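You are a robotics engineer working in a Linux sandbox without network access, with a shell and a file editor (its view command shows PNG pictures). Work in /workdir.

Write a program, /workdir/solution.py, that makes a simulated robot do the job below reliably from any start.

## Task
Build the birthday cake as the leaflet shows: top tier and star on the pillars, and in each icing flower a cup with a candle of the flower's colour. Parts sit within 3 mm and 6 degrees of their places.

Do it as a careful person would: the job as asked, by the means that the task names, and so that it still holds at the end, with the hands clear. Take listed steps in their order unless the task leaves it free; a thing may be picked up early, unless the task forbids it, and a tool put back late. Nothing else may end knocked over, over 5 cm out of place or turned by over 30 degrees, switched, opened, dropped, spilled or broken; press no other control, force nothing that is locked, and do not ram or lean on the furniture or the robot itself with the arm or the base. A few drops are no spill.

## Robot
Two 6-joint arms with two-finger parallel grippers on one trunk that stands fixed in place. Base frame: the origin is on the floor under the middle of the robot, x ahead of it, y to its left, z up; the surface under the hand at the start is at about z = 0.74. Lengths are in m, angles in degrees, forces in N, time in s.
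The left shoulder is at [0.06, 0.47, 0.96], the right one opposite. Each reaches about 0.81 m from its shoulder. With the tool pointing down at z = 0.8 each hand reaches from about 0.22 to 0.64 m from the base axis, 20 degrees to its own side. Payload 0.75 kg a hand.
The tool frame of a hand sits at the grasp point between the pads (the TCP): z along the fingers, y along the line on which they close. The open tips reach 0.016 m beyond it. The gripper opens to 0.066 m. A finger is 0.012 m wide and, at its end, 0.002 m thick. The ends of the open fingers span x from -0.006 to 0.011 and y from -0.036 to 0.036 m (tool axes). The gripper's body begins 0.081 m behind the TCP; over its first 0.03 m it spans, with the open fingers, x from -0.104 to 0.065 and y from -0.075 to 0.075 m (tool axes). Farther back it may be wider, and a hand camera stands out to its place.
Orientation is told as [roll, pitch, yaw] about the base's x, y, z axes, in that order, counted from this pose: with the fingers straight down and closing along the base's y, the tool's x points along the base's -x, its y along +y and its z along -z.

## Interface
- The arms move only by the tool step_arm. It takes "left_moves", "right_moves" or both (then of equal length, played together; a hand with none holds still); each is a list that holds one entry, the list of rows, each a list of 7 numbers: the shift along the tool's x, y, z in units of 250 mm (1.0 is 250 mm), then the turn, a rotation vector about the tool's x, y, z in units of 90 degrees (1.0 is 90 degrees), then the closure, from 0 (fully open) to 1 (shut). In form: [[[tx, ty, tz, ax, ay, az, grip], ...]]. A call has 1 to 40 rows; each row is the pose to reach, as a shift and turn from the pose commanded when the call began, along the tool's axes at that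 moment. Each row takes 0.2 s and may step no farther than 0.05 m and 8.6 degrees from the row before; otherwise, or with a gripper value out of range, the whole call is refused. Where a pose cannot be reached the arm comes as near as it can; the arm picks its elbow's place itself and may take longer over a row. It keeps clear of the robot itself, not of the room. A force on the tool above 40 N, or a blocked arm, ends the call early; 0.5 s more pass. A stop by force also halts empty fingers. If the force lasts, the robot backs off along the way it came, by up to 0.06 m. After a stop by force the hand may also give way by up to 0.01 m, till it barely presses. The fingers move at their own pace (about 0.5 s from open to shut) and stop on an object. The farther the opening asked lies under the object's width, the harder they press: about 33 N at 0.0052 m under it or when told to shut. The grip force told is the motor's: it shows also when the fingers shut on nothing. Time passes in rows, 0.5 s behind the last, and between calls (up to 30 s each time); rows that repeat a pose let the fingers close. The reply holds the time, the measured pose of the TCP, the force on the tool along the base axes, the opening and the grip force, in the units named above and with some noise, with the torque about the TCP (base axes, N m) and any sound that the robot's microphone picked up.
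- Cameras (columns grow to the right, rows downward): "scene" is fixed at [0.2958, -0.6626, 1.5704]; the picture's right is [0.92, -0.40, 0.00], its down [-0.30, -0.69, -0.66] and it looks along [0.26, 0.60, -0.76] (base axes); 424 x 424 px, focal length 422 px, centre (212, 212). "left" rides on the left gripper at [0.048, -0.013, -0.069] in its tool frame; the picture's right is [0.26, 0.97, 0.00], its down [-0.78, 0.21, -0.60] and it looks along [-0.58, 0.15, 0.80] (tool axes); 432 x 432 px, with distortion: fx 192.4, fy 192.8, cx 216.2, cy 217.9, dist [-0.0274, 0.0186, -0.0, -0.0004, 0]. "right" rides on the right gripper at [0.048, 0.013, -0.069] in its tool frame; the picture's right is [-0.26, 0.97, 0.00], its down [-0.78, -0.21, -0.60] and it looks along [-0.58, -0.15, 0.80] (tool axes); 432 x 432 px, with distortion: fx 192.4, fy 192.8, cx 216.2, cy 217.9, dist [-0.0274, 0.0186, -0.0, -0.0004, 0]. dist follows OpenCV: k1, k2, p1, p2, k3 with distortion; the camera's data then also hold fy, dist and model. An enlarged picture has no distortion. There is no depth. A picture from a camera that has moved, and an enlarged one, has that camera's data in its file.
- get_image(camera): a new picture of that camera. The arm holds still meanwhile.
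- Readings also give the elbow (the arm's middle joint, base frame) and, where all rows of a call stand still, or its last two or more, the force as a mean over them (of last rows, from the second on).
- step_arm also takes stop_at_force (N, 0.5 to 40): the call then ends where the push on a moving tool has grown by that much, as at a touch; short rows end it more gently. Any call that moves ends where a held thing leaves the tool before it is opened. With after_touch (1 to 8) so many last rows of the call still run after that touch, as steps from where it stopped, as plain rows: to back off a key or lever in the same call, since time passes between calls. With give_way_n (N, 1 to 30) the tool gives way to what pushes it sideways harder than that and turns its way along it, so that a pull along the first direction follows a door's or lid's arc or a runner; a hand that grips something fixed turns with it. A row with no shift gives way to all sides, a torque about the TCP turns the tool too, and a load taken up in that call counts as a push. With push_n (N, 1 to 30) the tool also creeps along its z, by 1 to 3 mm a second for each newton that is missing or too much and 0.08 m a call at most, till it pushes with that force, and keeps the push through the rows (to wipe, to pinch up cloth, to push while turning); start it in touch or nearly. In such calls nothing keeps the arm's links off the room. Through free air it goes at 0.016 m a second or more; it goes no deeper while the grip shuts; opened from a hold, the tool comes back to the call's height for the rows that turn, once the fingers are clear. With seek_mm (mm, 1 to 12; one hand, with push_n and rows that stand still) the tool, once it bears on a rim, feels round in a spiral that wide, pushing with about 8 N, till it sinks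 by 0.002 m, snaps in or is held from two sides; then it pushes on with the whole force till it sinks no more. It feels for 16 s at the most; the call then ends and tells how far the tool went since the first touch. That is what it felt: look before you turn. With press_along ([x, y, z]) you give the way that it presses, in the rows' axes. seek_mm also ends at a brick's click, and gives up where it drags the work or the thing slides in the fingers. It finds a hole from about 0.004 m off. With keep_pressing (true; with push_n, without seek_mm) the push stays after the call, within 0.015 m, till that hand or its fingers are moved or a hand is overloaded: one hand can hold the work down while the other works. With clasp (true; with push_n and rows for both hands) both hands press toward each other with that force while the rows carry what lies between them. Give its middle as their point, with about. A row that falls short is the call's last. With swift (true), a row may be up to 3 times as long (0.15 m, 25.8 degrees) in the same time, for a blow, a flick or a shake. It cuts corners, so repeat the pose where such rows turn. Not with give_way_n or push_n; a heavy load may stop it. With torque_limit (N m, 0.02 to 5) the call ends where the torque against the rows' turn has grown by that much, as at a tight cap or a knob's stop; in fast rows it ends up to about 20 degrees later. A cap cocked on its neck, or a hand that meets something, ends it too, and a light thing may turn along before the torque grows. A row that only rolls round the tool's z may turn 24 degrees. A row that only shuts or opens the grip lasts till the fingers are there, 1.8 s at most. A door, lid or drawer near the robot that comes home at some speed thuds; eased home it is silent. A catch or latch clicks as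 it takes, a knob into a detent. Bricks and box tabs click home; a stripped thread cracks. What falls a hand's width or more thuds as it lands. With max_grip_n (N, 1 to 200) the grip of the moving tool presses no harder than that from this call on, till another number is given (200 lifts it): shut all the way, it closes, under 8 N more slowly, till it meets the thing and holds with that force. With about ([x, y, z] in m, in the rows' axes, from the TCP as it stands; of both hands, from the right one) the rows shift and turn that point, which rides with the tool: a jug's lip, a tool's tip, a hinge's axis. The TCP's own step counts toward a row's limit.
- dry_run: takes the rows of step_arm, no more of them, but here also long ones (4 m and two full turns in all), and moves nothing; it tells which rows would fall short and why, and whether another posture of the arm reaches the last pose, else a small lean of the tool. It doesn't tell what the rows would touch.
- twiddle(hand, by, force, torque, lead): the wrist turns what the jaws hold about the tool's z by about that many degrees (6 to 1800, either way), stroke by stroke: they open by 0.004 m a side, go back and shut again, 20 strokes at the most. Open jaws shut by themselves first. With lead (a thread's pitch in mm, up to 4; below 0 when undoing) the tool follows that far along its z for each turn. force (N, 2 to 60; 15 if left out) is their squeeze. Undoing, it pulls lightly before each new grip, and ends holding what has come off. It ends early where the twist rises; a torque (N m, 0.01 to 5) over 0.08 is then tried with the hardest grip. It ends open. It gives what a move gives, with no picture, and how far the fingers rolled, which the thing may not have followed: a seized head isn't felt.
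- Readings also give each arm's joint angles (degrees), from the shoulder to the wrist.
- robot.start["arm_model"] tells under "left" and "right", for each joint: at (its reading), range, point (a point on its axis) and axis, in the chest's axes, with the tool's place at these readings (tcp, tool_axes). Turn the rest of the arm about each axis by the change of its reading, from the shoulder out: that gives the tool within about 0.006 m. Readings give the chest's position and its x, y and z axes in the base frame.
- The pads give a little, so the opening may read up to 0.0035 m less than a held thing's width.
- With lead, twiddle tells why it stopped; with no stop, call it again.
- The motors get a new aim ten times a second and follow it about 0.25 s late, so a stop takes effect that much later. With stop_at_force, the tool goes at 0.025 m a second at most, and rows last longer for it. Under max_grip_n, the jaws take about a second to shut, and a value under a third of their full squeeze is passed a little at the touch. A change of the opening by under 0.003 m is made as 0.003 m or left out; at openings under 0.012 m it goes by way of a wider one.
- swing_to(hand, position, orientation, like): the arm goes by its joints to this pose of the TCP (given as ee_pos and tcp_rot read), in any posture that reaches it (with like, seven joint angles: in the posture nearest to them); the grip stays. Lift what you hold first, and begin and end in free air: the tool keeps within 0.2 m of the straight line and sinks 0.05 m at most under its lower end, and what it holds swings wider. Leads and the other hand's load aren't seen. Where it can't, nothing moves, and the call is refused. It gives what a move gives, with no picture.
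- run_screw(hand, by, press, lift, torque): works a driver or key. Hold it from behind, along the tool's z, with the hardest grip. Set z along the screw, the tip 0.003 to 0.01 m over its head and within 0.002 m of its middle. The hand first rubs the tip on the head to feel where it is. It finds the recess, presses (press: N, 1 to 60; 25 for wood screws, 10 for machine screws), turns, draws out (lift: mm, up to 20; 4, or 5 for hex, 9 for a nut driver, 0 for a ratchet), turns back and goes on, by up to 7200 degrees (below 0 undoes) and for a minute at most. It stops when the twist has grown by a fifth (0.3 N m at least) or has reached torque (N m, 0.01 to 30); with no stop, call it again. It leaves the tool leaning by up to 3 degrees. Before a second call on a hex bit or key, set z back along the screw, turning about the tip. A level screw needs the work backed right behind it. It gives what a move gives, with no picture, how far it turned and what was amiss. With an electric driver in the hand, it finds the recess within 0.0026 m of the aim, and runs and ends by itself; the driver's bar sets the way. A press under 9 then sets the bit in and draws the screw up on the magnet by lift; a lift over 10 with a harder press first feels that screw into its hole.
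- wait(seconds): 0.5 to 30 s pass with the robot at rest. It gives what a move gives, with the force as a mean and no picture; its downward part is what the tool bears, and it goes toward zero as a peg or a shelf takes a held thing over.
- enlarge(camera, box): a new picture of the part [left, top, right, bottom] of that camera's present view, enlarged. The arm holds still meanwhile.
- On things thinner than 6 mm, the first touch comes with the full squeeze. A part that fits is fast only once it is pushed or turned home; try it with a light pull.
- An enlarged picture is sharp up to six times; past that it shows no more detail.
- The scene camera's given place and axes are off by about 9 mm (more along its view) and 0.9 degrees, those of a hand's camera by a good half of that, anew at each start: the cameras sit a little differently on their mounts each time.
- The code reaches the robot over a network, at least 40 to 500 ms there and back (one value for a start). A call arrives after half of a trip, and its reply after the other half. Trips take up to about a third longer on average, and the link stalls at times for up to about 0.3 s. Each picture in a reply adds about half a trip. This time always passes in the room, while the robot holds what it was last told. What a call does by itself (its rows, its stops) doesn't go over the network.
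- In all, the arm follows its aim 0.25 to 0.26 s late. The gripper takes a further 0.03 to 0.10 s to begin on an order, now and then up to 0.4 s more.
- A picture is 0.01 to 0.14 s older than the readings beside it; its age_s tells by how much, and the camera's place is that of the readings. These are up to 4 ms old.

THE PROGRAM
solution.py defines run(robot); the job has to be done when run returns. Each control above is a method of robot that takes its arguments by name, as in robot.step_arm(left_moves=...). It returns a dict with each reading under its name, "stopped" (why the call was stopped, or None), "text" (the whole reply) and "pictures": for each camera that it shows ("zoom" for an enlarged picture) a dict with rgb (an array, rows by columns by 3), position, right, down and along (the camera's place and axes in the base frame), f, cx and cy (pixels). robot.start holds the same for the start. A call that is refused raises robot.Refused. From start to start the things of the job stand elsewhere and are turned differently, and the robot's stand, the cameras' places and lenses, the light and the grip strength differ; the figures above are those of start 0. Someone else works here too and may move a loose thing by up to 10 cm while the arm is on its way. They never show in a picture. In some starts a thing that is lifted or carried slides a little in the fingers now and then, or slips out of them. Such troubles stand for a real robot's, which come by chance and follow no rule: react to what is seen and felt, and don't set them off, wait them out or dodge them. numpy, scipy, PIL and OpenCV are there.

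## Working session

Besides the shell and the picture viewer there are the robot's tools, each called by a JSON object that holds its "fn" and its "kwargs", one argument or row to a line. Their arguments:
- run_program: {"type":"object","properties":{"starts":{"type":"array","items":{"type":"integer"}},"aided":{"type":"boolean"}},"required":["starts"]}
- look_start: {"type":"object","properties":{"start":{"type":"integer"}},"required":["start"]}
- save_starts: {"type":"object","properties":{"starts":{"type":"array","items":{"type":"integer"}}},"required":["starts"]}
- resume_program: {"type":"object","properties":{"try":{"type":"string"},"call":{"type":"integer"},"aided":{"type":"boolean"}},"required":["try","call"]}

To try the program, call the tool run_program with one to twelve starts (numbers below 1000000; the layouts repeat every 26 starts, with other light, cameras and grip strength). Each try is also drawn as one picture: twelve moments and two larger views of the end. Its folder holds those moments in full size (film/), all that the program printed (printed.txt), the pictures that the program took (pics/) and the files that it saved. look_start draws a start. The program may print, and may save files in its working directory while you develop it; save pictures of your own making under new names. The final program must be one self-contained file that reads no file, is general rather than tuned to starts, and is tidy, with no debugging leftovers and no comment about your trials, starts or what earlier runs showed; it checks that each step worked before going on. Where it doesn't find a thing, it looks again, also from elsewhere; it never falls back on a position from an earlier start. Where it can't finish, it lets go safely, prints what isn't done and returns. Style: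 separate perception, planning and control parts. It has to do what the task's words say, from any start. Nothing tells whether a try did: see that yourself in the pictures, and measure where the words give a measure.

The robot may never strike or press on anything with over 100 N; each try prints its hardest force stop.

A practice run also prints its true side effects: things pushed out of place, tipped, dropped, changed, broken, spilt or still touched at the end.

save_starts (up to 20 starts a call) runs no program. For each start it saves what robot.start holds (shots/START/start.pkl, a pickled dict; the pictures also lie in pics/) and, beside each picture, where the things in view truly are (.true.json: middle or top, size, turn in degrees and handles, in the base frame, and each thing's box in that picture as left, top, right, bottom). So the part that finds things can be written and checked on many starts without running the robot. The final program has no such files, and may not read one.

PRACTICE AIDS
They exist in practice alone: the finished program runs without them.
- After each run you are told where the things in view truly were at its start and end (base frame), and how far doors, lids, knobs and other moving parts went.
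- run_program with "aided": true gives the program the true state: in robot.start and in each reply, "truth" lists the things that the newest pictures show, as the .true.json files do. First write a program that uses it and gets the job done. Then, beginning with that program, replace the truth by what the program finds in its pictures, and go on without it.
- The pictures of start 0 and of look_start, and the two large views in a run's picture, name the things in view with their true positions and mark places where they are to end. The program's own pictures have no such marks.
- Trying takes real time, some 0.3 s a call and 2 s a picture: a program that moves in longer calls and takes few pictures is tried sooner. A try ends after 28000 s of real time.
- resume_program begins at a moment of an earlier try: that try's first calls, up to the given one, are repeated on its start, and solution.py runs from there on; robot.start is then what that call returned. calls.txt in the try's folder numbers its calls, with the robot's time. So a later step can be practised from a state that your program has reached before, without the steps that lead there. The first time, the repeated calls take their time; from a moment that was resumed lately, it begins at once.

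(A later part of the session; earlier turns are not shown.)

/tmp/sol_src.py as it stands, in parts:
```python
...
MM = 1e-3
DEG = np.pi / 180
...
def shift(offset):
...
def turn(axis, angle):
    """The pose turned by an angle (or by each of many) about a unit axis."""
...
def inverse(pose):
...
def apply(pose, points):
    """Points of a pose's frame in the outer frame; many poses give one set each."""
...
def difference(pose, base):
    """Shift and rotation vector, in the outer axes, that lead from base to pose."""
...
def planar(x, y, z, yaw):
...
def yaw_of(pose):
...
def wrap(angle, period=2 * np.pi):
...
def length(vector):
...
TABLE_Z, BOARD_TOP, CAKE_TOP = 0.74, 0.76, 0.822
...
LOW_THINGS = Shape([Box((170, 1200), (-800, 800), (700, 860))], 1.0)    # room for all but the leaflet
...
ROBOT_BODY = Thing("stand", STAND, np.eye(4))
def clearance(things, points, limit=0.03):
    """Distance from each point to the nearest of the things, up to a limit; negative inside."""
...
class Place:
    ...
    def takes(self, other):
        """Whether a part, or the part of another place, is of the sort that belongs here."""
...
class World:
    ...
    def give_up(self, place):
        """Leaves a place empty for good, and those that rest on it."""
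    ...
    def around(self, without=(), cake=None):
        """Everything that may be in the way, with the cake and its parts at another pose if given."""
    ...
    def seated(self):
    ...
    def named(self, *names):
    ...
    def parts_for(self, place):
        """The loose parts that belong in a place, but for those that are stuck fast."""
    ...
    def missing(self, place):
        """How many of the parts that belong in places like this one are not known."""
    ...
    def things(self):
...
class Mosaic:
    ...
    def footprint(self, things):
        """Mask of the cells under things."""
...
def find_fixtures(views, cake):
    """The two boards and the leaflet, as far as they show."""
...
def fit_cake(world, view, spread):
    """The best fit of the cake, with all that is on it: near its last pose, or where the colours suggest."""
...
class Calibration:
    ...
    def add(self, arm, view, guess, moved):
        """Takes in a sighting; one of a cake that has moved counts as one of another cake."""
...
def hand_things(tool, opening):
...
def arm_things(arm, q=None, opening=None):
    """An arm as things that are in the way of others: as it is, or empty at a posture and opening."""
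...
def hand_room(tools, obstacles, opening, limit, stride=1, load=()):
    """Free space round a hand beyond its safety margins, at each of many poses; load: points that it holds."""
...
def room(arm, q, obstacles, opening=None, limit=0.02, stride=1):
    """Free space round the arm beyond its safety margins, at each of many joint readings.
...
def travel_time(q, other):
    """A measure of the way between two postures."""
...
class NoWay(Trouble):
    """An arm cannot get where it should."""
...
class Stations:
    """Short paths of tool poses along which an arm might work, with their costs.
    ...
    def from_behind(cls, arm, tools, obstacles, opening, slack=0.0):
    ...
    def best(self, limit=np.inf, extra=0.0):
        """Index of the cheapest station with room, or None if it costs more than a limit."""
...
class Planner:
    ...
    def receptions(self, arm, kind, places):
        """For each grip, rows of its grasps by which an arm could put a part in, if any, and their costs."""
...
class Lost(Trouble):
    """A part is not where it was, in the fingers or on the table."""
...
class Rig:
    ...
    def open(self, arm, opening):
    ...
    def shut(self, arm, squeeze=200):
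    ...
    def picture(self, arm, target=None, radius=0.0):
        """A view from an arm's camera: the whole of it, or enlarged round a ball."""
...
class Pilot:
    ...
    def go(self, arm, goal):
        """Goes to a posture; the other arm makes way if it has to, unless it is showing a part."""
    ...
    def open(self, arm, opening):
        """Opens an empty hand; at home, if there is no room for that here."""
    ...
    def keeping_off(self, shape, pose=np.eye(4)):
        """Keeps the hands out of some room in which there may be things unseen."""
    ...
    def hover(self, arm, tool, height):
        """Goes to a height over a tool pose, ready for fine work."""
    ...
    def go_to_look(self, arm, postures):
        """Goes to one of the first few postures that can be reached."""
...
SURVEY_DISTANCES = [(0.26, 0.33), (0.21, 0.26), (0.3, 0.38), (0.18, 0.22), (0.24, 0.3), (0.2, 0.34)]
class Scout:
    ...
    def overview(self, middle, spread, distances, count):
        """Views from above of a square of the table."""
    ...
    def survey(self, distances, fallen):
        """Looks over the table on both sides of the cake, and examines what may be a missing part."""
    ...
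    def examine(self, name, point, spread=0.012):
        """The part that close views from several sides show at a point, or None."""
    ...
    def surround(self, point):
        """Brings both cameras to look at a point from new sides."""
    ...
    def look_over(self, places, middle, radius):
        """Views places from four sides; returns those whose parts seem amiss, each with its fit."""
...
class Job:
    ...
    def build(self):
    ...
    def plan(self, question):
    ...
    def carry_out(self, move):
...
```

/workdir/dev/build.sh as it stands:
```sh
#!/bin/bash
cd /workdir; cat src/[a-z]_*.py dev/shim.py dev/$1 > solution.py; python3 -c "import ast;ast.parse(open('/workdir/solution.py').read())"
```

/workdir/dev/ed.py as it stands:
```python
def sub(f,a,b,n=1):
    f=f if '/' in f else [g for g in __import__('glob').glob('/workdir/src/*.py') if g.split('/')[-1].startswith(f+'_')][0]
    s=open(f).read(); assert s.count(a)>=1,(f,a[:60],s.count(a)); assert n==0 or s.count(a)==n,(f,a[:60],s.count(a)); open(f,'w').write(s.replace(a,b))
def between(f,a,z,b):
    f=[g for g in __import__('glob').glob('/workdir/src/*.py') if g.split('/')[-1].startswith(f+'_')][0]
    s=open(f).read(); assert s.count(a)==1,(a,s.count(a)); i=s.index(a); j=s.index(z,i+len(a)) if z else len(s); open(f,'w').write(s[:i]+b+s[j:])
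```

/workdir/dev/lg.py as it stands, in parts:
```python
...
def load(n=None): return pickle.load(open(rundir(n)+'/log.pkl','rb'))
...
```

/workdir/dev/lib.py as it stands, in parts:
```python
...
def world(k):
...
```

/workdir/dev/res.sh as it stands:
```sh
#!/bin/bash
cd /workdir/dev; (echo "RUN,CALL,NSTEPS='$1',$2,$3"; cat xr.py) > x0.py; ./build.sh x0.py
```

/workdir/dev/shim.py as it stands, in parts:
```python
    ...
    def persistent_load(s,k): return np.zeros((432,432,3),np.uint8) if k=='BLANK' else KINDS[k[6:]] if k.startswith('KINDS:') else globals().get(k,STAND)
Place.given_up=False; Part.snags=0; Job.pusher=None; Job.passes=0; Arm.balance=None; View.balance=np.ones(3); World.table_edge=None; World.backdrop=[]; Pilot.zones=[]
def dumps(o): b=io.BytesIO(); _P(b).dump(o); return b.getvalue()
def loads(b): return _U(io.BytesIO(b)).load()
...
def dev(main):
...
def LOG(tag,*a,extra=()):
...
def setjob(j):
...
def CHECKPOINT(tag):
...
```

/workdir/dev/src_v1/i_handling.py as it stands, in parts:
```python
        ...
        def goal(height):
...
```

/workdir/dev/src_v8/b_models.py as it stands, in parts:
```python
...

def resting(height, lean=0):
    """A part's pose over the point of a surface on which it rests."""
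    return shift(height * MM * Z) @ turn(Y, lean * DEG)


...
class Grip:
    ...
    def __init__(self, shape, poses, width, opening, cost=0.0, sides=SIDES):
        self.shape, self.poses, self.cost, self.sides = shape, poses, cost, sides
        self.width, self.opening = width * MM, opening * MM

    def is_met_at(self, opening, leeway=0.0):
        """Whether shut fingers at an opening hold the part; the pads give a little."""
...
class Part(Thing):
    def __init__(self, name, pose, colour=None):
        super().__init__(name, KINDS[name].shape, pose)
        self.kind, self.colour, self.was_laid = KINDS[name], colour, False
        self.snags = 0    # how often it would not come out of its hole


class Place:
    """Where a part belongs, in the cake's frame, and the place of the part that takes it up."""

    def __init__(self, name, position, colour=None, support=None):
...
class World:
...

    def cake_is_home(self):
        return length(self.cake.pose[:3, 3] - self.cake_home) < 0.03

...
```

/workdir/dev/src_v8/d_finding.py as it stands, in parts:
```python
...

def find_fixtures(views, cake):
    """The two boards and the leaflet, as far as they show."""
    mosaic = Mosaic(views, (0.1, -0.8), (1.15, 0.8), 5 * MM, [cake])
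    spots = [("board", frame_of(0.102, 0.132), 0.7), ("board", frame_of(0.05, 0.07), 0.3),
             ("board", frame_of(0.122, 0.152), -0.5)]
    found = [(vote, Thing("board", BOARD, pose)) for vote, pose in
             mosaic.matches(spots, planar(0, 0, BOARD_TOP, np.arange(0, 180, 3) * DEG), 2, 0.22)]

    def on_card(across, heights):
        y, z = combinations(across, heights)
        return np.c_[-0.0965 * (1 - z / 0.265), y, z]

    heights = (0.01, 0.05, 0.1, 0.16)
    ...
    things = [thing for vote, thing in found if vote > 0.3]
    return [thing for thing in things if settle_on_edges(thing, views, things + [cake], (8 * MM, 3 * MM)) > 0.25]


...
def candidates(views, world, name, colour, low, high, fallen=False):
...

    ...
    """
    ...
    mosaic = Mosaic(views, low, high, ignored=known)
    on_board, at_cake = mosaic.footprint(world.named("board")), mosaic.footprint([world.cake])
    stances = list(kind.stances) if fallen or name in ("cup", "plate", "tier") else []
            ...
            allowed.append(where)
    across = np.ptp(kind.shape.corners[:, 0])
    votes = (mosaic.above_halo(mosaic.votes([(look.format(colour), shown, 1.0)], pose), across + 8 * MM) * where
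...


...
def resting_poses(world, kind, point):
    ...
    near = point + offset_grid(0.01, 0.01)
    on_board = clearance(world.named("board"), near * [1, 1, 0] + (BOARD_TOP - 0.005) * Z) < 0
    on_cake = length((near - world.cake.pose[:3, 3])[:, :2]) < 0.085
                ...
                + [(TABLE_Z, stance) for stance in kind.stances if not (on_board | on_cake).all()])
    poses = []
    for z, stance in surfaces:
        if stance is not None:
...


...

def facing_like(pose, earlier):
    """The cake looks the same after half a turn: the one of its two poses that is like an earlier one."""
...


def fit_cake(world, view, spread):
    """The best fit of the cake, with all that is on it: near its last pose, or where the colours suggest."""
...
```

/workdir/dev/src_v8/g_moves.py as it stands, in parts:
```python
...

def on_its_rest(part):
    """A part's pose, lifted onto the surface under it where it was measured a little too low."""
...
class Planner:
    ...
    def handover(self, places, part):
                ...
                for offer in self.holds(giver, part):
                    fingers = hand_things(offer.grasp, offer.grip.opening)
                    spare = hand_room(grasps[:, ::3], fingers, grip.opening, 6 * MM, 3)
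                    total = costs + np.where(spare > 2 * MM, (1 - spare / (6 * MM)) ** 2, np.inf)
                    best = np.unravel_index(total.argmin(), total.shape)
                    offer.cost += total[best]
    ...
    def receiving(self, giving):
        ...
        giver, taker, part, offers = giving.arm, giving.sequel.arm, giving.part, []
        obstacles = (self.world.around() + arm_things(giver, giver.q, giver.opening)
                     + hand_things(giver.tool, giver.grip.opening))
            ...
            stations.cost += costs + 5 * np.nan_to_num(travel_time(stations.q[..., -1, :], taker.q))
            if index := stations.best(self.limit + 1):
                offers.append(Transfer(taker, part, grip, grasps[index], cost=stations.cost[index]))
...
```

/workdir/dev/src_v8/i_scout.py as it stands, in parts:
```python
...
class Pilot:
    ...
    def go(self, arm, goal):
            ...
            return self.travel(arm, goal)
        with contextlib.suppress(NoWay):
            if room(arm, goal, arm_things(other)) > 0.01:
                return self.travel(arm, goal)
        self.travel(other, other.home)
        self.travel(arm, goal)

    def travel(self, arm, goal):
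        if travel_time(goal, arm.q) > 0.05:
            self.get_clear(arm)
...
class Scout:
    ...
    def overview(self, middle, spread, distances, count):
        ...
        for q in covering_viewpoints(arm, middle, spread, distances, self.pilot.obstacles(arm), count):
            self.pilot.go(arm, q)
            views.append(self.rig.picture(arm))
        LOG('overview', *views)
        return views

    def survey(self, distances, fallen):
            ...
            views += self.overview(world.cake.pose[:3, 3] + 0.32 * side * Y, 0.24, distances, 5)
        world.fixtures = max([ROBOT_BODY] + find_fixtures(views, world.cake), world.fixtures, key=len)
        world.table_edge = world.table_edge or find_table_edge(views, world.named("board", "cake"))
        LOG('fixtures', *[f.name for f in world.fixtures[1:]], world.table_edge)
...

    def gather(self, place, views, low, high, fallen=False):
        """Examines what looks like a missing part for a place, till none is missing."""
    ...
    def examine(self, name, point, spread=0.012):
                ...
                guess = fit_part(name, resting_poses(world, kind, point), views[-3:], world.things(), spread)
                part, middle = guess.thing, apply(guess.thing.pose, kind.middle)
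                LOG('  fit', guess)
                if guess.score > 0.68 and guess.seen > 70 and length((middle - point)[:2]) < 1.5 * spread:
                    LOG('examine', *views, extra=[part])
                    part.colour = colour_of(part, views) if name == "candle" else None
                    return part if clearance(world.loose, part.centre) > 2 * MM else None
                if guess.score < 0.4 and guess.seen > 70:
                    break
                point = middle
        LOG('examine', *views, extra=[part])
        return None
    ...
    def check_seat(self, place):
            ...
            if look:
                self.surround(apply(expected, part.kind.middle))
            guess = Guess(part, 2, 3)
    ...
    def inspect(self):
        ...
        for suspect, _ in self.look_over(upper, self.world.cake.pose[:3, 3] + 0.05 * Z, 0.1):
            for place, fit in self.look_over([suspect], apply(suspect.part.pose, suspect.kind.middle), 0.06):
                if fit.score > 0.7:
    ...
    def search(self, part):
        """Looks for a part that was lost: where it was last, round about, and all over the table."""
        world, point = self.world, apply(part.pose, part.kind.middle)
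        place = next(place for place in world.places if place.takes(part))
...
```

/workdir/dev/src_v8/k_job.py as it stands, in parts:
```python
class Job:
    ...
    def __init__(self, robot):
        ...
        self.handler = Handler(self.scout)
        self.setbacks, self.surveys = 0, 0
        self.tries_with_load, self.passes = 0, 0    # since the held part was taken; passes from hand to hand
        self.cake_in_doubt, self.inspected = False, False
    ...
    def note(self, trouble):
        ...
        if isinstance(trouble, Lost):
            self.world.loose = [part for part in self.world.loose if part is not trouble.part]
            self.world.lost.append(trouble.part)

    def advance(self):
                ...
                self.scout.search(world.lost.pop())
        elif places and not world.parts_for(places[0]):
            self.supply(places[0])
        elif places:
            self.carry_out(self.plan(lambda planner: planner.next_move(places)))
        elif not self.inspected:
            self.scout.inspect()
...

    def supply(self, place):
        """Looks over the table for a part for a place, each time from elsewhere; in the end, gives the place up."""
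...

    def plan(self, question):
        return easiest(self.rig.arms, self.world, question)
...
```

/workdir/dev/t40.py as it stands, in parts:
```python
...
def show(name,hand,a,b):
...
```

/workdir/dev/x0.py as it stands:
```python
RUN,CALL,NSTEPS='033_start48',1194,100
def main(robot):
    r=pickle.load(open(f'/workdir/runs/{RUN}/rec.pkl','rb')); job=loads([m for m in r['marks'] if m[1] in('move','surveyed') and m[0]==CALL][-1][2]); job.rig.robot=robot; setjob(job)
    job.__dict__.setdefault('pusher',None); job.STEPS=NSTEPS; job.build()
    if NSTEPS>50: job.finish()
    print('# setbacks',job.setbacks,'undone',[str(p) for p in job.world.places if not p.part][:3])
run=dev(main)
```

View /workdir/pics/o.png

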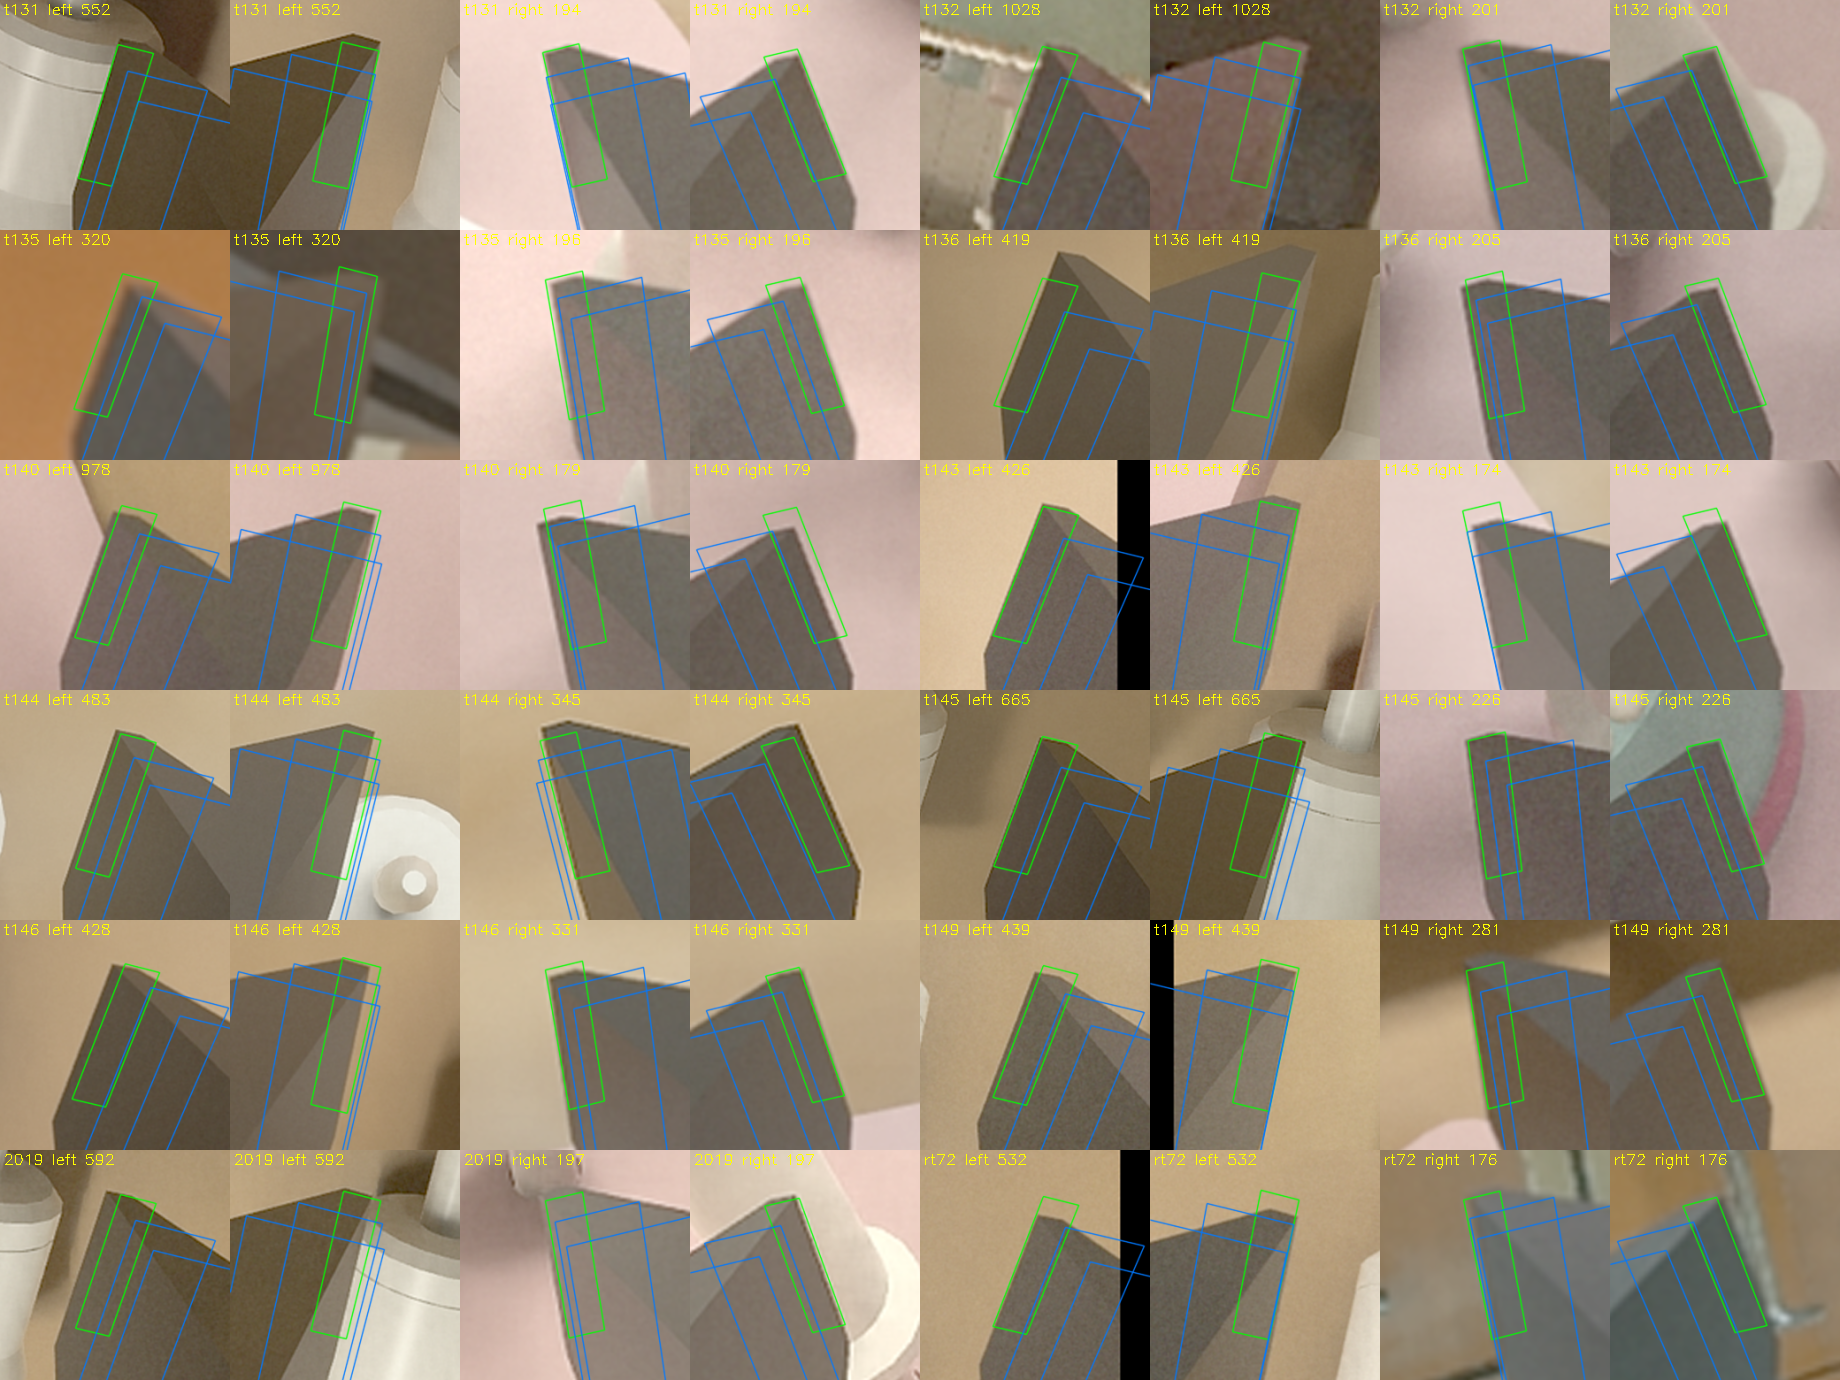

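```bash
cd /workdir/dev; cat > e44.py <<'E'
from ed import *
# ---- models
sub('b','''        self.width, self.opening = width * MM, opening * MM
''','''        self.width, self.opening = width * MM, opening * MM
        self.shut = self.width - 2 * MM    # the pads give a little
''')
sub('b','''        self.snags = 0    # how often it would not come out of its hole
''','''        self.snags = 0    # how often it would not come out of its hole

    @property
    def middle(self):
        return apply(self.pose, self.kind.middle)
''')
sub('b','''    def cake_is_home(self):''','''    def set_fixture(self, seen):
        """Takes in a sighting of a board or the leaflet; the parts on a board that has moved go along."""
        known = next((thing for thing in self.named(seen.name) if length(thing.centre - seen.centre) < 0.15), None)
        if known is None:
            return self.fixtures.append(seen)
        pose = facing_like(seen.pose, known.pose)
        if length(apply(pose, known.shape.corners) - apply(known.pose, known.shape.corners)).max() > 5 * MM:
            for part in self.loose:
                if is_over([known], part.middle):
                    part.pose = pose @ inverse(known.pose) @ part.pose
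            known.pose = pose

    def lose(self, parts):
        self.loose = [part for part in self.loose if part not in parts]
        self.lost += parts

    def has_room_for(self, part):
        """Whether a part can be where it was fitted, beside the things that are known."""
        return (clearance(self.loose + self.seated(), part.centre) > 2 * MM
                and clearance(self.things(), part.middle) > -1 * MM)

    def ledges(self):
        """Height and radius of the levels of the cake, as far as it is built, on which a part may have fallen."""
        built = {part.name for part in self.seated()}
        levels = [(0.057, 0.04)] * ("pillar" in built and "plate" not in built)
        levels += [(0.0535, 0.049)] * ("plate" in built) + [(0.0995, 0.029)] * ("tier" in built)
        return [(CAKE_TOP + height, radius) for height, radius in [(0.0, 0.085)] + levels]

    def cake_is_home(self):''')
sub('b','''def resting(height, lean=0):''','''def is_over(boards, points):
    return clearance(boards, points * [1, 1, 0] + (BOARD_TOP - 5 * MM) * Z) < 0


def facing_like(pose, earlier):
    """Of the two poses of a thing that looks the same after half a turn, the one that is like an earlier one."""
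    if earlier is not None and abs(wrap(yaw_of(pose) - yaw_of(earlier))) > np.pi / 2:
        return pose @ turn(Z, np.pi)
    return pose


def resting(height, lean=0):''')
between('d','def facing_like(pose, earlier):','def fit_cake(','')
# ---- finding
between('d','''    on_board, at_cake = mosaic.footprint''','''    across = np.ptp(kind.shape.corners[:, 0])''','''    on_board = mosaic.footprint(world.named("board"))
    from_cake = np.hypot(mosaic.x - world.cake.pose[0, 3], mosaic.y - world.cake.pose[1, 3])
    surfaces = [(BOARD_TOP, on_board), (TABLE_Z, ~on_board)]
    surfaces += [(z, from_cake < radius) for z, radius in world.ledges() if fallen]
    stances = kind.stances if fallen or name in ("cup", "plate", "tier") else []
    ways = [(z, stance, where * 0.8 ** rank) for z, where in surfaces for rank, stance in enumerate(stances)]
    ways += [(BOARD_TOP, kind.in_hole, on_board)] * (kind.in_hole is not None)
    poses, allowed = [], []
    for z, stance, where in ways:
        long = abs(stance[2, 2]) < 0.5 and np.ptp(shown[:, 2]) > 0.02
        centred = shift(-apply(stance, kind.middle) * [1, 1, 0]) @ stance
        for yaw in np.arange(0, 180, 15 if long else 180) * DEG:
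            poses.append(planar(0, 0, z, yaw) @ centred)
            allowed.append(where)
''')
between('d','''    on_board = clearance(world.named("board"), near''','''    poses = []
    for z, stance in surfaces:''','''    on_board, from_cake = is_over(world.named("board"), near), length((near - world.cake.pose[:3, 3])[:, :2])
    levels = [z for z, radius in world.ledges() if (from_cake < radius).any()]
    levels += [BOARD_TOP] * bool(on_board.any()) + [TABLE_Z] * (not (on_board | (from_cake < 0.085)).all())
    surfaces = [*itertools.product(levels, kind.stances)] + [(BOARD_TOP, kind.in_hole)] * bool(on_board.any())
''')
sub('d','''def find_fixtures(views, cake):
    """The two boards and the leaflet, as far as they show."""''','''def find_fixtures(views, cake, least=0.25):
    """The two boards and the leaflet, as far as a least share of their edges shows."""''')
sub('d','''things + [cake], (8 * MM, 3 * MM)) > 0.25]''','''things + [cake], (8 * MM, 3 * MM)) > least]''')
# ---- moves
sub('g','''def on_its_rest(part):''','''def crowding(tools, grip, other_tool, other_grip, least):
    """A cost for how near two hands come on one part, open or shut; infinite under a least room."""
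    other = hand_things(other_tool, other_grip.opening) + hand_things(other_tool, other_grip.shut)[1:]
    spare = np.min([hand_room(tools, other, opening, 6 * MM, 3) for opening in (grip.opening, grip.shut)], axis=0)
    return np.where(spare > least, (1 - spare / (6 * MM)) ** 2, np.inf)


def on_its_rest(part):''')
between('g','''                    fingers = hand_things(offer.grasp, offer.grip.opening)''','''                    best = np.unravel_index(total.argmin()''','''                    total = costs + crowding(grasps[:, ::3], grip, offer.grasp, offer.grip, 2 * MM)
''')
between('g','''        obstacles = (self.world.around() + arm_things(giver, giver.q, giver.opening)''','''            if index := stations.best(self.limit + 1):''','''        obstacles = self.world.around() + arm_things(giver, giver.q, giver.opening)
        for grip, grasps, costs in self.receptions(taker, part.kind, giving.places_ahead):
            stations = Stations.from_behind(taker, part.pose @ grasps, obstacles, grip.opening, self.slack)
            stations.cost += costs + 5 * np.nan_to_num(travel_time(stations.q[..., -1, :], taker.q))
            stations.cost += crowding(part.pose @ grasps, grip, giver.tool, giver.grip, -min(self.slack, 0.5 * MM))
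''')
# ---- scout
sub('i','''            self.pilot.go(arm, q)
            views.append(self.rig.picture(arm))
        LOG('overview', *views)
        return views
''','''            with contextlib.suppress(NoWay):
                self.pilot.go_to_look(arm, [q])
                views.append(self.rig.picture(arm))
        LOG('overview', *views)
        if len(views) < 2:
            raise NoWay(f"the {arm.hand} camera cannot be brought over the table")
        return views
''')
sub('i','''        world.fixtures = max([ROBOT_BODY] + find_fixtures(views, world.cake), world.fixtures, key=len)
''','''        for fixture in find_fixtures(views, world.cake):
            world.set_fixture(fixture)
''')
sub('i','''    def gather(self, place, views''','''    def follow_board(self, point):
        """Finds a board again that may have been dragged, if there is one at a point."""
        for board in self.world.named("board"):
            if clearance([board], point, 0.08) < 0.06:
                views = self.overview(board.centre, 0.17, (0.26, 0.33), 4)
                for seen in find_fixtures(views, self.world.cake, 0.5):
                    LOG('board', seen.name, difference(facing_like(seen.pose, board.pose), board.pose))
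                    if length(seen.centre - board.centre) < 0.15:
                        self.world.set_fixture(seen)

    def gather(self, place, views''')
sub('i','''                part, middle = guess.thing, apply(guess.thing.pose, kind.middle)
''','''                part = guess.thing
''')
sub('i','''length((middle - point)[:2]) < 1.5 * spread:''','''length((part.middle - point)[:2]) < 1.5 * spread:''')
sub('i','''return part if clearance(world.loose, part.centre) > 2 * MM else None''','''return part if world.has_room_for(part) else None''')
sub('i','''                point = middle
''','''                point = part.middle
''')
sub('i','''self.surround(apply(expected, part.kind.middle))''','''self.surround(part.middle)''')
sub('i','''self.look_over([suspect], apply(suspect.part.pose, suspect.kind.middle), 0.06)''','''self.look_over([suspect], suspect.part.middle, 0.06)''')
between('i','''        world, point = self.world, apply(part.pose, part.kind.middle)''',None,'''        world, point = self.world, part.middle
        place = next(place for place in world.places if place.takes(part))
        self.follow_board(point)
        if point[2] < BOARD_TOP + 0.04 and (found := self.examine(part.name, point)):
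            world.loose.append(found)
        for spread, distances in ((0.13, (0.18, 0.22)), (0.25, (0.24, 0.3))):
            if world.missing(place) > 0:
                views = self.overview(point, spread, distances, 4)
                self.gather(place, views, point[:2] - 1.3 * spread, point[:2] + 1.3 * spread, True)
''')
# ---- job
sub('k','''            self.world.loose = [part for part in self.world.loose if part is not trouble.part]
            self.world.lost.append(trouble.part)
''','''            self.world.lose([trouble.part])
''')
sub('k','''        self.setbacks, self.surveys = 0, 0
''','''        self.setbacks, self.surveys, self.impasses = 0, 0, 0
''')
sub('k','''        elif places and not world.parts_for(places[0]):
            self.supply(places[0])
        elif places:
            self.carry_out(self.plan(lambda planner: planner.next_move(places)))
''','''        elif self.surveys < 3 and any(world.missing(step[0]) > 0 for step in world.steps):
            self.survey()
        elif places and not world.parts_for(places[0]):
            self.supply(places[0])
        elif places:
            self.carry_out(self.next_move(places))
''')
between('k','''    def supply(self, place):''','''    def plan(self, question):''','''    def survey(self):
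        """Looks over the table for the parts that are not known, each time from elsewhere."""
        self.surveys += 1
        with self.pilot.keeping_off(LOW_THINGS):
            self.scout.survey(SURVEY_DISTANCES[self.surveys - 1], fallen=self.surveys > 1)
        CHECKPOINT('surveyed')

    def supply(self, place):
        """Seeks a part for a place; in the end, gives the place up."""
        if self.surveys < len(SURVEY_DISTANCES) and self.world.missing(place) > 0:
            self.survey()
        else:
            self.world.give_up(place)

    def next_move(self, places):
        """The next move for the places. Where there is none, their parts are looked at anew before one is given up."""
        try:
            return self.plan(lambda planner: planner.next_move(places))
        except Trouble:
            self.impasses += 1
            self.world.failures = []
            if self.impasses % 3:
                self.world.lose(self.world.parts_for(places[0]))
            else:
                self.world.give_up(places[0])
            raise

''')
E
python3 e44.py && sed -i 's/^Place.given_up=False;/Job.impasses=0; Place.given_up=False;/' shim.py && cat sim.py | head -70
```

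```text
from lib import *
import multiprocessing,traceback
def sim(k):
    job=world(k); W=job.world; arms=job.rig.arms; out=f'{k} ({W.cake.pose[0,3]:.2f},{W.cake.pose[1,3]:.2f}): '; t=time.process_time(); n=0
    def push(m): W.move_cake(shift(m.way)@W.cake.pose); return f' <{m.arm.hand[0]}{bearing(m.way)/DEG:.0f},{length(m.way)*100:.0f}>'
    try:
        for step in W.steps:
            out+=' '+step[0].name[:3]+':'
            while (P:=[p for p in step if not p.part]):
                n+=1; assert n<50
                t1=time.process_time(); m=easiest(arms,W,lambda p:p.next_move(P)); dt=time.process_time()-t1
                if isinstance(m,Push): out+=push(m)
                elif m.sequel:
                    T=m.sequel; a=T.arm; a.load,a.grip,a.hold=m.part,T.grip,inverse(T.grasp); W.loose.remove(m.part); q0=a.q; m.part.pose=m.goal; a.q=a.postures(m.goal@T.grasp)
                    o=easiest(arms,W,lambda p:p.onward(a,P)); a.load=None; a.q=q0
                    out+=f' H{m.arm.hand[0]}({m.cost:.1f}>{o.cost:.1f})'; m.part.pose=o.goal; o.place.part=m.part
                elif m.place: out+=f' {m.arm.hand[0]}{m.cost:.1f}'+('e' if m.grip is not m.part.kind.grips[0] else ''); m.part.pose=m.goal; m.place.part=m.part; W.loose.remove(m.part)
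                else: out+=f' {"T" if m.goal[2,3]<.755 else "B"}{(m.part.kind.grips+m.part.kind.other_grips).index(m.grip)}({m.cost:.1f})'; m.part.pose=m.goal; m.part.was_laid=True
                if dt>6: out+=f'[{dt:.0f}s]'
        while length(W.cake.pose[:3,3]-W.cake_home)>.02:
            n+=1; assert n<70
            out+=push(easiest(arms,W,lambda p:p.push(W.cake_home,.09)))
    except Exception: out+=' FAIL '+traceback.format_exc()[-300:]; open(f'/tmp/fail{k}.pkl','wb').write(dumps(job))
    print(out,f'| {n} moves {time.process_time()-t:.0f}s',flush=True)
if __name__=='__main__':
    with multiprocessing.Pool(2) as p: p.map(sim,[int(a) for a in sys.argv[1:]] or worlds(),1)
```

```bash
cd /workdir/dev; cat > e45.py <<'E'
from ed import *
between('b','''    def set_fixture(self, seen):''','''    def lose(self, parts):''','''    def known_as(self, seen):
        """The known fixture that a sighting is of, or None."""
        return next((thing for thing in self.named(seen.name) if length(thing.centre - seen.centre) < 0.15), None)

    def move_board(self, board, pose):
        pose = facing_like(pose, board.pose)
        for part in self.loose:
            if is_over([board], part.middle):
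                part.pose = pose @ inverse(board.pose) @ part.pose
        board.pose = pose

''')
sub('i','''        for fixture in find_fixtures(views, world.cake):
            world.set_fixture(fixture)
''','''        world.fixtures += [seen for seen in find_fixtures(views, world.cake) if not world.known_as(seen)]
''')
sub('i','''                    if length(seen.centre - board.centre) < 0.15:
                        self.world.set_fixture(seen)
''','''                    moved = clearance([board], apply(seen.pose, seen.shape.corners)).max() > 4 * MM
                    if moved and self.world.known_as(seen) is board:
                        self.world.move_board(board, seen.pose)
''')
E
python3 e45.py; cat xr.py; (OMP_NUM_THREADS=1 timeout 570 python3 sim.py 0 1 2 3 5 6 7 8 9 10 11 12 13 14 > /tmp/sim.txt; cut -c1-330 /tmp/sim.txt)
```

```text
def main(robot):
    r=pickle.load(open(f'/workdir/runs/{RUN}/rec.pkl','rb')); job=loads([m for m in r['marks'] if m[1] in('move','surveyed') and m[0]==CALL][-1][2]); job.rig.robot=robot; setjob(job)
    job.__dict__.setdefault('pusher',None); job.STEPS=NSTEPS; job.build()
    if NSTEPS>50: job.finish()
    print('# setbacks',job.setbacks,'undone',[str(p) for p in job.world.places if not p.part][:3])
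run=dev(main)
0 (0.54,-0.06):  pil: r0.3 r0.3 r0.3 r0.3 cup: l0.2 l0.4 Hl(1.2>0.2) Hl(0.6>0.1) <r130,6> <r140,2> <l-120,5> <r150,5> Hl(1.1>0.5) B3(2.8) l0.5 pla: r0.2 tie: r0.3 sta: r0.2 can: l0.2 l0.3 can: l0.2 Hl(0.6>0.1) can: l0.2 l1.4e <r-20,9> <r-10,4> | 26 moves 17s
1 (0.51,0.03):  pil: r0.3 r0.3 r0.3 r0.3 cup: l0.4 l1.1 l1.2 Hl(0.8>0.1) Hl(1.7>0.4) <l-140,6> <l-140,3> <r150,3> <l-110,1> Hl(1.5>0.9) pla: r0.2 tie: r0.3 sta: r0.2 can: l0.2 l0.2 can: l0.2 Hl(0.6>0.1) can: l0.2 l0.2 <l30,9> <l20,2> | 25 moves 21s
2 (0.39,-0.10):  pil: r0.3 r0.3 r0.3 r0.3 cup: l1.4 l2.0 Hl(0.9>0.1) Hl(0.9>0.1) Hl(1.6>0.6) <r80,6> <r60,2> Hl(2.3>0.9) pla: r0.1 tie: r0.3 sta: r0.2 can: l0.2 Hl(0.6>0.1) can: l0.2 l0.3 can: l0.2 l0.2 <l-100,8> | 22 moves 21s
3 (0.43,-0.01):  pil: r0.3 r0.3 r0.3 r0.3 cup: l0.2 l0.6 Hl(0.6>0.1) Hl(0.6>0.1) Hl(1.7>0.9) <l-150,3> Hl(1.4>0.9) pla: r0.2 tie: r0.3 sta: r0.2 can: l0.2 Hl(0.6>0.1) can: l0.2 l0.4 can: l0.2 l0.2 <r30,3> | 21 moves 21s
6 (0.41,-0.11):  pil: r0.3 r0.3 r0.3 r0.3 cup: l0.6 l1.6 Hl(0.6>0.1) Hl(0.7>0.1) Hl(1.1>0.1) <r90,6> B3(2.8) l1.4 pla: r0.1 tie: r0.3 sta: r0.2 can: l0.2 l0.3 can: l0.2 Hl(0.6>0.1) can: l0.2 r1.2 <l-90,6> | 22 moves 20s
5 (0.39,0.02):  pil: r0.3 r0.3 l0.4 r0.3 cup: l0.7 l1.5 Hl(0.9>0.1) Hl(0.6>0.1) B0(0.4) l0.8 <l-60,4> Hl(2.0>1.0) pla: r0.2 tie: r0.3 sta: r0.2 can: l0.2 l0.2 can: l0.2 Hl(0.6>0.1) can: l0.2 l0.2 <r120,4> | 22 moves 26s
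8 (0.52,-0.07):  pil: r0.3 r0.3 r0.3 r0.3 cup: l0.7 l0.2 l1.4 Hl(0.6>0.1) Hl(0.7>0.2) <r130,6> <r150,5> <l-140,4> <r100,1> l2.3 pla: r0.2 tie: r0.3 sta: r0.6 can: l0.2 l0.3 can: l0.2 l0.2 can: l0.2 Hl(0.6>0.1) <r-30,9> <r-10,4> | 25 moves 16s
7 (0.57,-0.05):  pil: r0.3 r0.3 r0.3 r0.3 cup: l0.3 l0.7 Hl(0.6>0.2) Hl(1.2>0.2) <r120,5> <r130,1> <l-110,6> <r130,6> <l-130,4> Hl(1.5>0.6) <r150,4> B3(6.4) l0.5 pla: r0.2 tie: r0.3 sta: r0.2 can: l0.2 l0.3 can: l0.2 l1.7e can: l0.2 Hl(0.6>0.1) <r-10,9> <r-10,6> | 28 moves 18s
9 (0.59,-0.04):  pil: r0.4 r0.3 r0.3 r0.3 cup: l0.3 l1.2 Hl(0.6>0.1) <r120,3> Hl(2.1>0.7) <l-110,4> <r130,5> Hr(1.2>0.5) <l-120,4> <r140,5> Hl(2.1>1.7) pla: r0.2 tie: r0.3 sta: r0.9e can: l0.2 l0.9e can: l0.2 l0.3 can: l0.2 Hl(0.6>0.1) <l-10,9> <l-20,3> | 26 moves 15s
10 (0.38,-0.06):  pil: r0.3 r0.3 r0.3 r0.3 cup: l0.6 l1.3 Hl(0.7>0.1) Hl(1.7>0.3) Hl(0.7>0.1) Hl(1.9>0.4) pla: r0.2 tie: r0.3 sta: r0.2 can: l0.2 l0.3 can: l0.2 l0.2 can: l0.2 r0.9e | 19 moves 15s
12 (0.56,-0.00):  pil: r0.3 r0.3 r0.3 r0.3 cup: Hl(1.0>0.1) Hl(1.6>0.2) Hl(1.0>0.4) Hr(1.4>0.2) <l-120,6> <r130,6> B0(0.6) l0.6 <l-140,6> <r130,4> Hl(2.2>0.9) pla: r0.2 tie: r0.3 sta: r0.2 can: l0.2 Hl(0.6>0.1) can: l0.2 l0.7e can: l0.2 l0.2 <l10,9> <l0,5> | 26 moves 18s
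11 (0.43,-0.11):  pil: r0.3 r0.3 r0.3 r0.4 cup: l1.1 l1.5 l2.1 Hl(1.0>0.1) Hl(0.7>0.1) Hl(0.9>0.1) pla: r0.1 tie: r0.3 sta: r0.2 can: l0.2 Hl(0.6>0.1) can: l0.3 l0.6 can: l0.2 Hl(0.6>0.1) | 19 moves 20s
13 (0.48,-0.04):  pil: r0.3 r0.3 r0.3 r0.3 cup: l0.2 Hl(0.6>0.1) Hl(0.6>0.1) Hl(1.9>0.2) Hr(0.7>0.2) <r150,6> <l-150,2> l3.3 pla: r0.2 tie: r0.3 sta: r0.2 can: l0.2 Hl(0.6>0.1) can: l0.2 l0.3 can: l0.2 l0.2 <r-20,7> | 22 moves 17s
14 (0.41,-0.14):  pil: r0.3 r0.3 r0.3 r0.3 cup: l0.7 l1.1 Hl(0.6>0.1) Hl(1.3>0.3) Hl(0.8>0.1) Hl(0.6>0.1) pla: r0.2 tie: r0.3 sta: r0.2 can: l0.3 l0.3 can: l0.2 Hl(0.6>0.1) can: l0.2 r0.5 | 19 moves 17s
```

```bash
cd /workdir/dev; ./res.sh 046_start143 823 6
```

```text
(no output)
```

{"fn": "resume_program", "kwargs": {
  "try": "046_start143",
  "call": 823
}}

```text
start 143: the program ran to its end; ended at 1353 s after 148 calls; force stops 0; side effects: none; picture: runs/047_start143/film.png
truly, at the start (base frame, m): iced birthday cake middle [0.478, -0.045, 0.781], turned 127.0 degrees; spiked pillar middle [0.393, -0.288, 0.789], turned -86.0 degrees; spiked pillar middle [0.453, -0.284, 0.789], turned -86.0 degrees; spiked pillar middle [0.396, -0.343, 0.789], turned -86.0 degrees; spiked pillar middle [0.456, -0.339, 0.789], turned -86.0 degrees; separator plate middle [0.569, -0.307, 0.774], turned -86.0 degrees; small top tier middle [0.456, -0.416, 0.784], turned -86.0 degrees; gold star topper middle [0.606, -0.405, 0.774], turned -86.0 degrees; candle cup middle [0.514, 0.082, 0.755], turned 155.0 degrees; pink striped candle middle [0.53, 0.315, 0.773], turned -90.0 degrees; candle cup middle [0.401, 0.37, 0.747], turned -110.0 degrees; blue striped candle middle [0.595, 0.25, 0.773], turned -90.0 degrees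; candle cup middle [0.395, 0.098, 0.747], turned 20.0 degrees; yellow striped candle middle [0.53, 0.185, 0.773], turned -90.0 degrees; candle cup middle [0.46, 0.315, 0.759], turned -90.0 degrees; pink striped candle middle [0.595, 0.185, 0.773], turned -90.0 degrees
truly, at the end (base frame, m): iced birthday cake middle [0.478, -0.045, 0.781], turned 127.0 degrees; spiked pillar middle [0.442, -0.04, 0.832], turned 35.0 degrees; spiked pillar middle [0.484, -0.009, 0.832], turned 98.0 degrees; spiked pillar middle [0.473, -0.082, 0.832], turned -179.0 degrees; spiked pillar middle [0.514, -0.05, 0.832], turned 139.0 degrees; separator plate middle [0.569, -0.307, 0.774], turned -86.0 degrees; small top tier middle [0.456, -0.416, 0.784], turned -86.0 degrees; candle cup middle [0.438, 0.008, 0.821], turned 134.0 degrees; pink striped candle middle [0.487, 0.33, 0.773], turned -71.0 degrees; candle cup middle [0.4, 0.375, 0.747], turned -103.0 degrees; blue striped candle middle [0.557, 0.269, 0.773], turned -79.0 degrees; candle cup middle [0.453, -0.106, 0.821], turned 43.0 degrees; yellow striped candle middle [0.496, 0.2, 0.773], turned -98.0 degrees; candle cup middle [0.504, 0.016, 0.821], turned -69.0 degrees; pink striped candle middle [0.561, 0.204, 0.773], turned -95.0 degrees; candle cup middle [0.518, -0.097, 0.821], turned -143.0 degrees
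# setbacks 10 undone ['cup', 'plate', 'tier']

calls 148 pics 27 sim 1353 real 158 in calls 140
```

```bash
cd /workdir/dev; ./lg.sh 47 143 0 150 | cut -c1-200 | head -50
```

```text
@0 0 TRANSFER left cup 428.4 323.0 759.0; cup 502.8 18.1 822.5; 0.26 0
8 confirm [0.25/107] 0.2 0 -0.2 / 0.1 0 0;
8 SETBACK a cup is no longer where it was
22 board board -37.9 12.3 0.4 / 0 0.1 4.1;
30 confirm [0.95/107] 0.2 -0.4 0.8 / 0.1 0.2 1.2;
37 gripped cup -0.1 0.1 0 / -0.1 -0.2 0.3; 0.0136
u: -0.1 -0.4 1.7; 1.59 u: 0.1 -0.2 6.1; 0.06343 u: 0 -0.1 10.6; 0.46 u: -0.3 0.1 15.9; 0.50 u: 1.1 -0.3 21.8; 1.17 49 measure [0.85/217] 0 0 0 / 0.1 0 0.2; [0.92/138] -0.1 -0.2 -0.3 / 0 0 -0.1;
49 slid 0.1 0 0.1 / -0.4 -0.5 0.4; doubt 0.26
53 measure [0.82/219] 0 0 -0.1 / -0.3 -0.1 0.2; [0.89/143] 0 -0.5 0.2 / 0 0 0.1;
53 slid 0 -0.8 0.1 / 0 0.5 0.4; doubt 0.26
53 aligned 1.8 -0.5 -0.4 / 0.1 0.4 0.2;
57 in 14.17 2.0 -2.5 14.2 / -0.9 0.1 0.5;
58 SETBACK the cup did not go in
@58 58 TRANSFER left cup 503.9 17.1 860.1; cup 502.8 17.5 822.3; 0.80 0
62 measure [0.83/215] 0 0 0 / 0 0 0.2; [0.93/142] 0 0.2 -0.2 / 0 0 -0.1;
62 slid 0 1.2 -0.4 / 1.3 -0.2 0.4; doubt 0.26
66 measure [0.86/219] 0 0 -0.1 / 0 0.1 0.2; [0.92/139] -0.1 0.2 -0.3 / 0 0 0;
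66 slid -0.1 -0.1 -0.8 / -0.1 0.2 0.3; doubt 0.25
66 aligned -0.8 0.6 -2.2 / 0 0.5 0.3;
75 in -1.31 0.2 -0.5 -1.3 / 0 0.9 0.3;
82 measure [0.91/249] 0.1 -0.5 -0.3 / 0.2 -0.3 1.0; [0.94/135] -0.2 -0.1 0.3 / 0 0 0;
82 sits 0.3 -0.3 -0.6; 0.33 0
@82 82 TRANSFER left cup 301.9 198.5 752.6; HAND 418.2 -18.0 1025.2; 0.66 1
88 confirm [0.70/59] 1.0 0.3 1.4 / 0.2 -3.5 0.6;
95 gripped cup -1.2 0 -0.6 / 0.2 -0.2 0; 0.0024
u: -0.3 0.6 1.5; 0.60 u: 0.5 -0.8 5.7; -0.53 u: 0.1 -0.6 9.2; 0.24 u: -0.3 0.4 14.2; -0.22 u: -0.1 1.0 18.6; 0.77 108 offered [0.91/124] 0.3 1.3 -0.2 / 6.0 -0.1 -5.3; 0.6 0.5 1.9;
108 meet 0.3 0.5 5.0 / 2.9 8.2 -7.7; 0.44
116 gripped cup 1.3 0.6 0.5 / -0.4 -0.4 -0.1; 0.0136
@119 119 TRANSFER right cup 421.0 -16.2 1031.7; cup 517.2 -95.7 822.0; 0.16 0
126 measure [0.87/201] 0 0 0.2 / 0.4 -0.5 0.1; [0.88/124] 0 -0.2 -0.1 / 0 0 0.1;
126 slid 0.9 -1.8 -0.2 / 0.9 -1.5 0.1; doubt 0.27
130 measure [0.86/198] 0 0 0.1 / 0.3 -0.2 0.1; [0.84/117] -0.3 -0.1 -0.3 / 0 0 0;
130 slid -0.1 0.1 0 / 0 -0.4 0.2; doubt 0.29
130 aligned -1.1 0.3 -0.9 / -0.3 -0.2 0.1;
141 in -1.68 -0.3 0.3 -1.7 / 0.2 -1.4 0;
148 measure [0.91/247] -0.4 0.1 -0.6 / -0.2 0.1 0.8; [0.92/113] -0.2 0 0.1 / 0 0 0;
148 sits -0.3 0.1 -0.7; 0.22 0
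# setbacks 10 undone ['cup', 'plate', 'tier']
```

```bash
cd /workdir/dev; grep -a -E "TRANSFER .* (plate|star|tier) " ../runs/046_start131/full.txt | cut -c1-120; cat > x13.py <<'E'
def main(robot):
    r=pickle.load(open(f'/workdir/runs/{RUN}/rec.pkl','rb')); job=loads([m for m in r['marks'] if m[1] in('move','surveyed') and m[0]==CALL][-1][2]); job.rig.robot=robot; setjob(job)
    put=job.handler.put; dropped=set()
    def drop(t):
        if t.part.name not in OFF or t.part.name in dropped: return put(t)
        dropped.add(t.part.name); arm=t.arm; o=OFF[t.part.name]
        job.pilot.hover(arm, shift(np.array(o[:3])*MM)@t.goal@turn(Z,o[3]*DEG)@inverse(arm.hold), t.part.kind.rise)
        job.rig.open(arm,0.06); job.rig.shut(arm); raise Lost(t.part,'slipped (test)')
    job.handler.put=drop
    job.STEPS=NSTEPS; job.build()
    print('# setbacks',job.setbacks,'undone',[str(p) for p in job.world.places if not p.part][:3])
run=dev(main)
E
```

```text
@829 829 TRANSFER right plate 557.1 -231.0 774.6; plate 408.1 -20.1 872.3; 0.15 0
@877 877 TRANSFER right tier 450.2 -346.4 784.8; tier 407.7 -20.1 875.8; 0.25 0
@930 930 TRANSFER right star 598.9 -326.7 773.7; star 408.2 -20.5 921.8; 0.22 0
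```

```bash
cd /workdir/dev; sed -i 's/ job.rig.shut(arm); raise/ raise/; s/job.rig.open(arm,0.06)/job.rig.open(arm,arm.grip.opening)/' x13.py; (echo "RUN,CALL,NSTEPS='046_start131',829,12; OFF={'plate':(7,5,0,25),'star':(6,4,0,30)}"; cat x13.py) > x0.py; ./build.sh x0.py
```

```text
(no output)
```

{"fn": "resume_program", "kwargs": {
  "try": "046_start131",
  "call": 829
}}

```text
start 131: the program ran to its end; ended at 1178 s after 0 calls; force stops 0; side effects: none; picture: runs/048_start131/film.png
truly, at the start (base frame, m): iced birthday cake middle [0.509, 0.029, 0.781], turned 60.0 degrees; spiked pillar middle [0.381, -0.223, 0.789], turned -83.0 degrees; spiked pillar middle [0.441, -0.216, 0.789], turned -83.0 degrees; spiked pillar middle [0.388, -0.278, 0.789], turned -83.0 degrees; spiked pillar middle [0.447, -0.27, 0.789], turned -83.0 degrees; separator plate middle [0.558, -0.232, 0.774], turned -83.0 degrees; small top tier middle [0.451, -0.347, 0.784], turned -83.0 degrees; gold star topper middle [0.6, -0.328, 0.774], turned -83.0 degrees; candle cup middle [0.361, 0.169, 0.747], turned -20.0 degrees; candle cup middle [0.419, 0.209, 0.747], turned 177.0 degrees; blue striped candle middle [0.595, 0.35, 0.773], turned -90.0 degrees; candle cup middle [0.54, 0.159, 0.747], turned 178.0 degrees; yellow striped candle middle [0.53, 0.285, 0.773], turned -90.0 degrees; candle cup middle [0.338, 0.345, 0.747], turned 1.0 degrees; candle cup middle [0.33, 0.391, 0.747], turned 22.0 degrees; blue striped candle middle [0.53, 0.35, 0.773], turned -90.0 degrees
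truly, at the end (base frame, m): iced birthday cake middle [0.409, -0.021, 0.781], turned 55.0 degrees; spiked pillar middle [0.416, -0.057, 0.832], turned -1.0 degrees; spiked pillar middle [0.446, -0.015, 0.832], turned 178.0 degrees; spiked pillar middle [0.374, -0.027, 0.832], turned 9.0 degrees; spiked pillar middle [0.404, 0.015, 0.832], turned 21.0 degrees; separator plate middle [0.558, -0.232, 0.774], turned -83.0 degrees; small top tier middle [0.451, -0.347, 0.784], turned -83.0 degrees; gold star topper middle [0.6, -0.328, 0.774], turned -83.0 degrees; candle cup middle [0.344, -0.015, 0.821], turned -29.0 degrees; candle cup middle [0.382, 0.039, 0.821], turned 160.0 degrees; blue striped candle middle [0.595, 0.35, 0.773], turned -90.0 degrees; candle cup middle [0.475, -0.027, 0.821], turned -19.0 degrees; yellow striped candle middle [0.53, 0.285, 0.773], turned -90.0 degrees; candle cup middle [0.437, -0.081, 0.821], turned 39.0 degrees; candle cup middle [0.371, -0.075, 0.821], turned -7.0 degrees; blue striped candle middle [0.53, 0.35, 0.773], turned -90.0 degrees
Traceback (most recent call last):
AttributeError: Can't get local object 'main.<locals>.drop'

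calls 0 pics 0 sim 0 real 0 in calls 0
```

```bash
cd /workdir/dev; sed -i 's/put=job.handler.put;/put=Handler.put;/; s/def drop(t):/def drop(self,t):/; s/return put(t)/return put(self,t)/; s/job.handler.put=drop/Handler.put=drop/' x13.py; (echo "RUN,CALL,NSTEPS='046_start131',829,12; OFF={'plate':(7,5,0,25),'star':(6,4,0,30)}"; cat x13.py) > x0.py; ./build.sh x0.py
```

```text
(no output)
```

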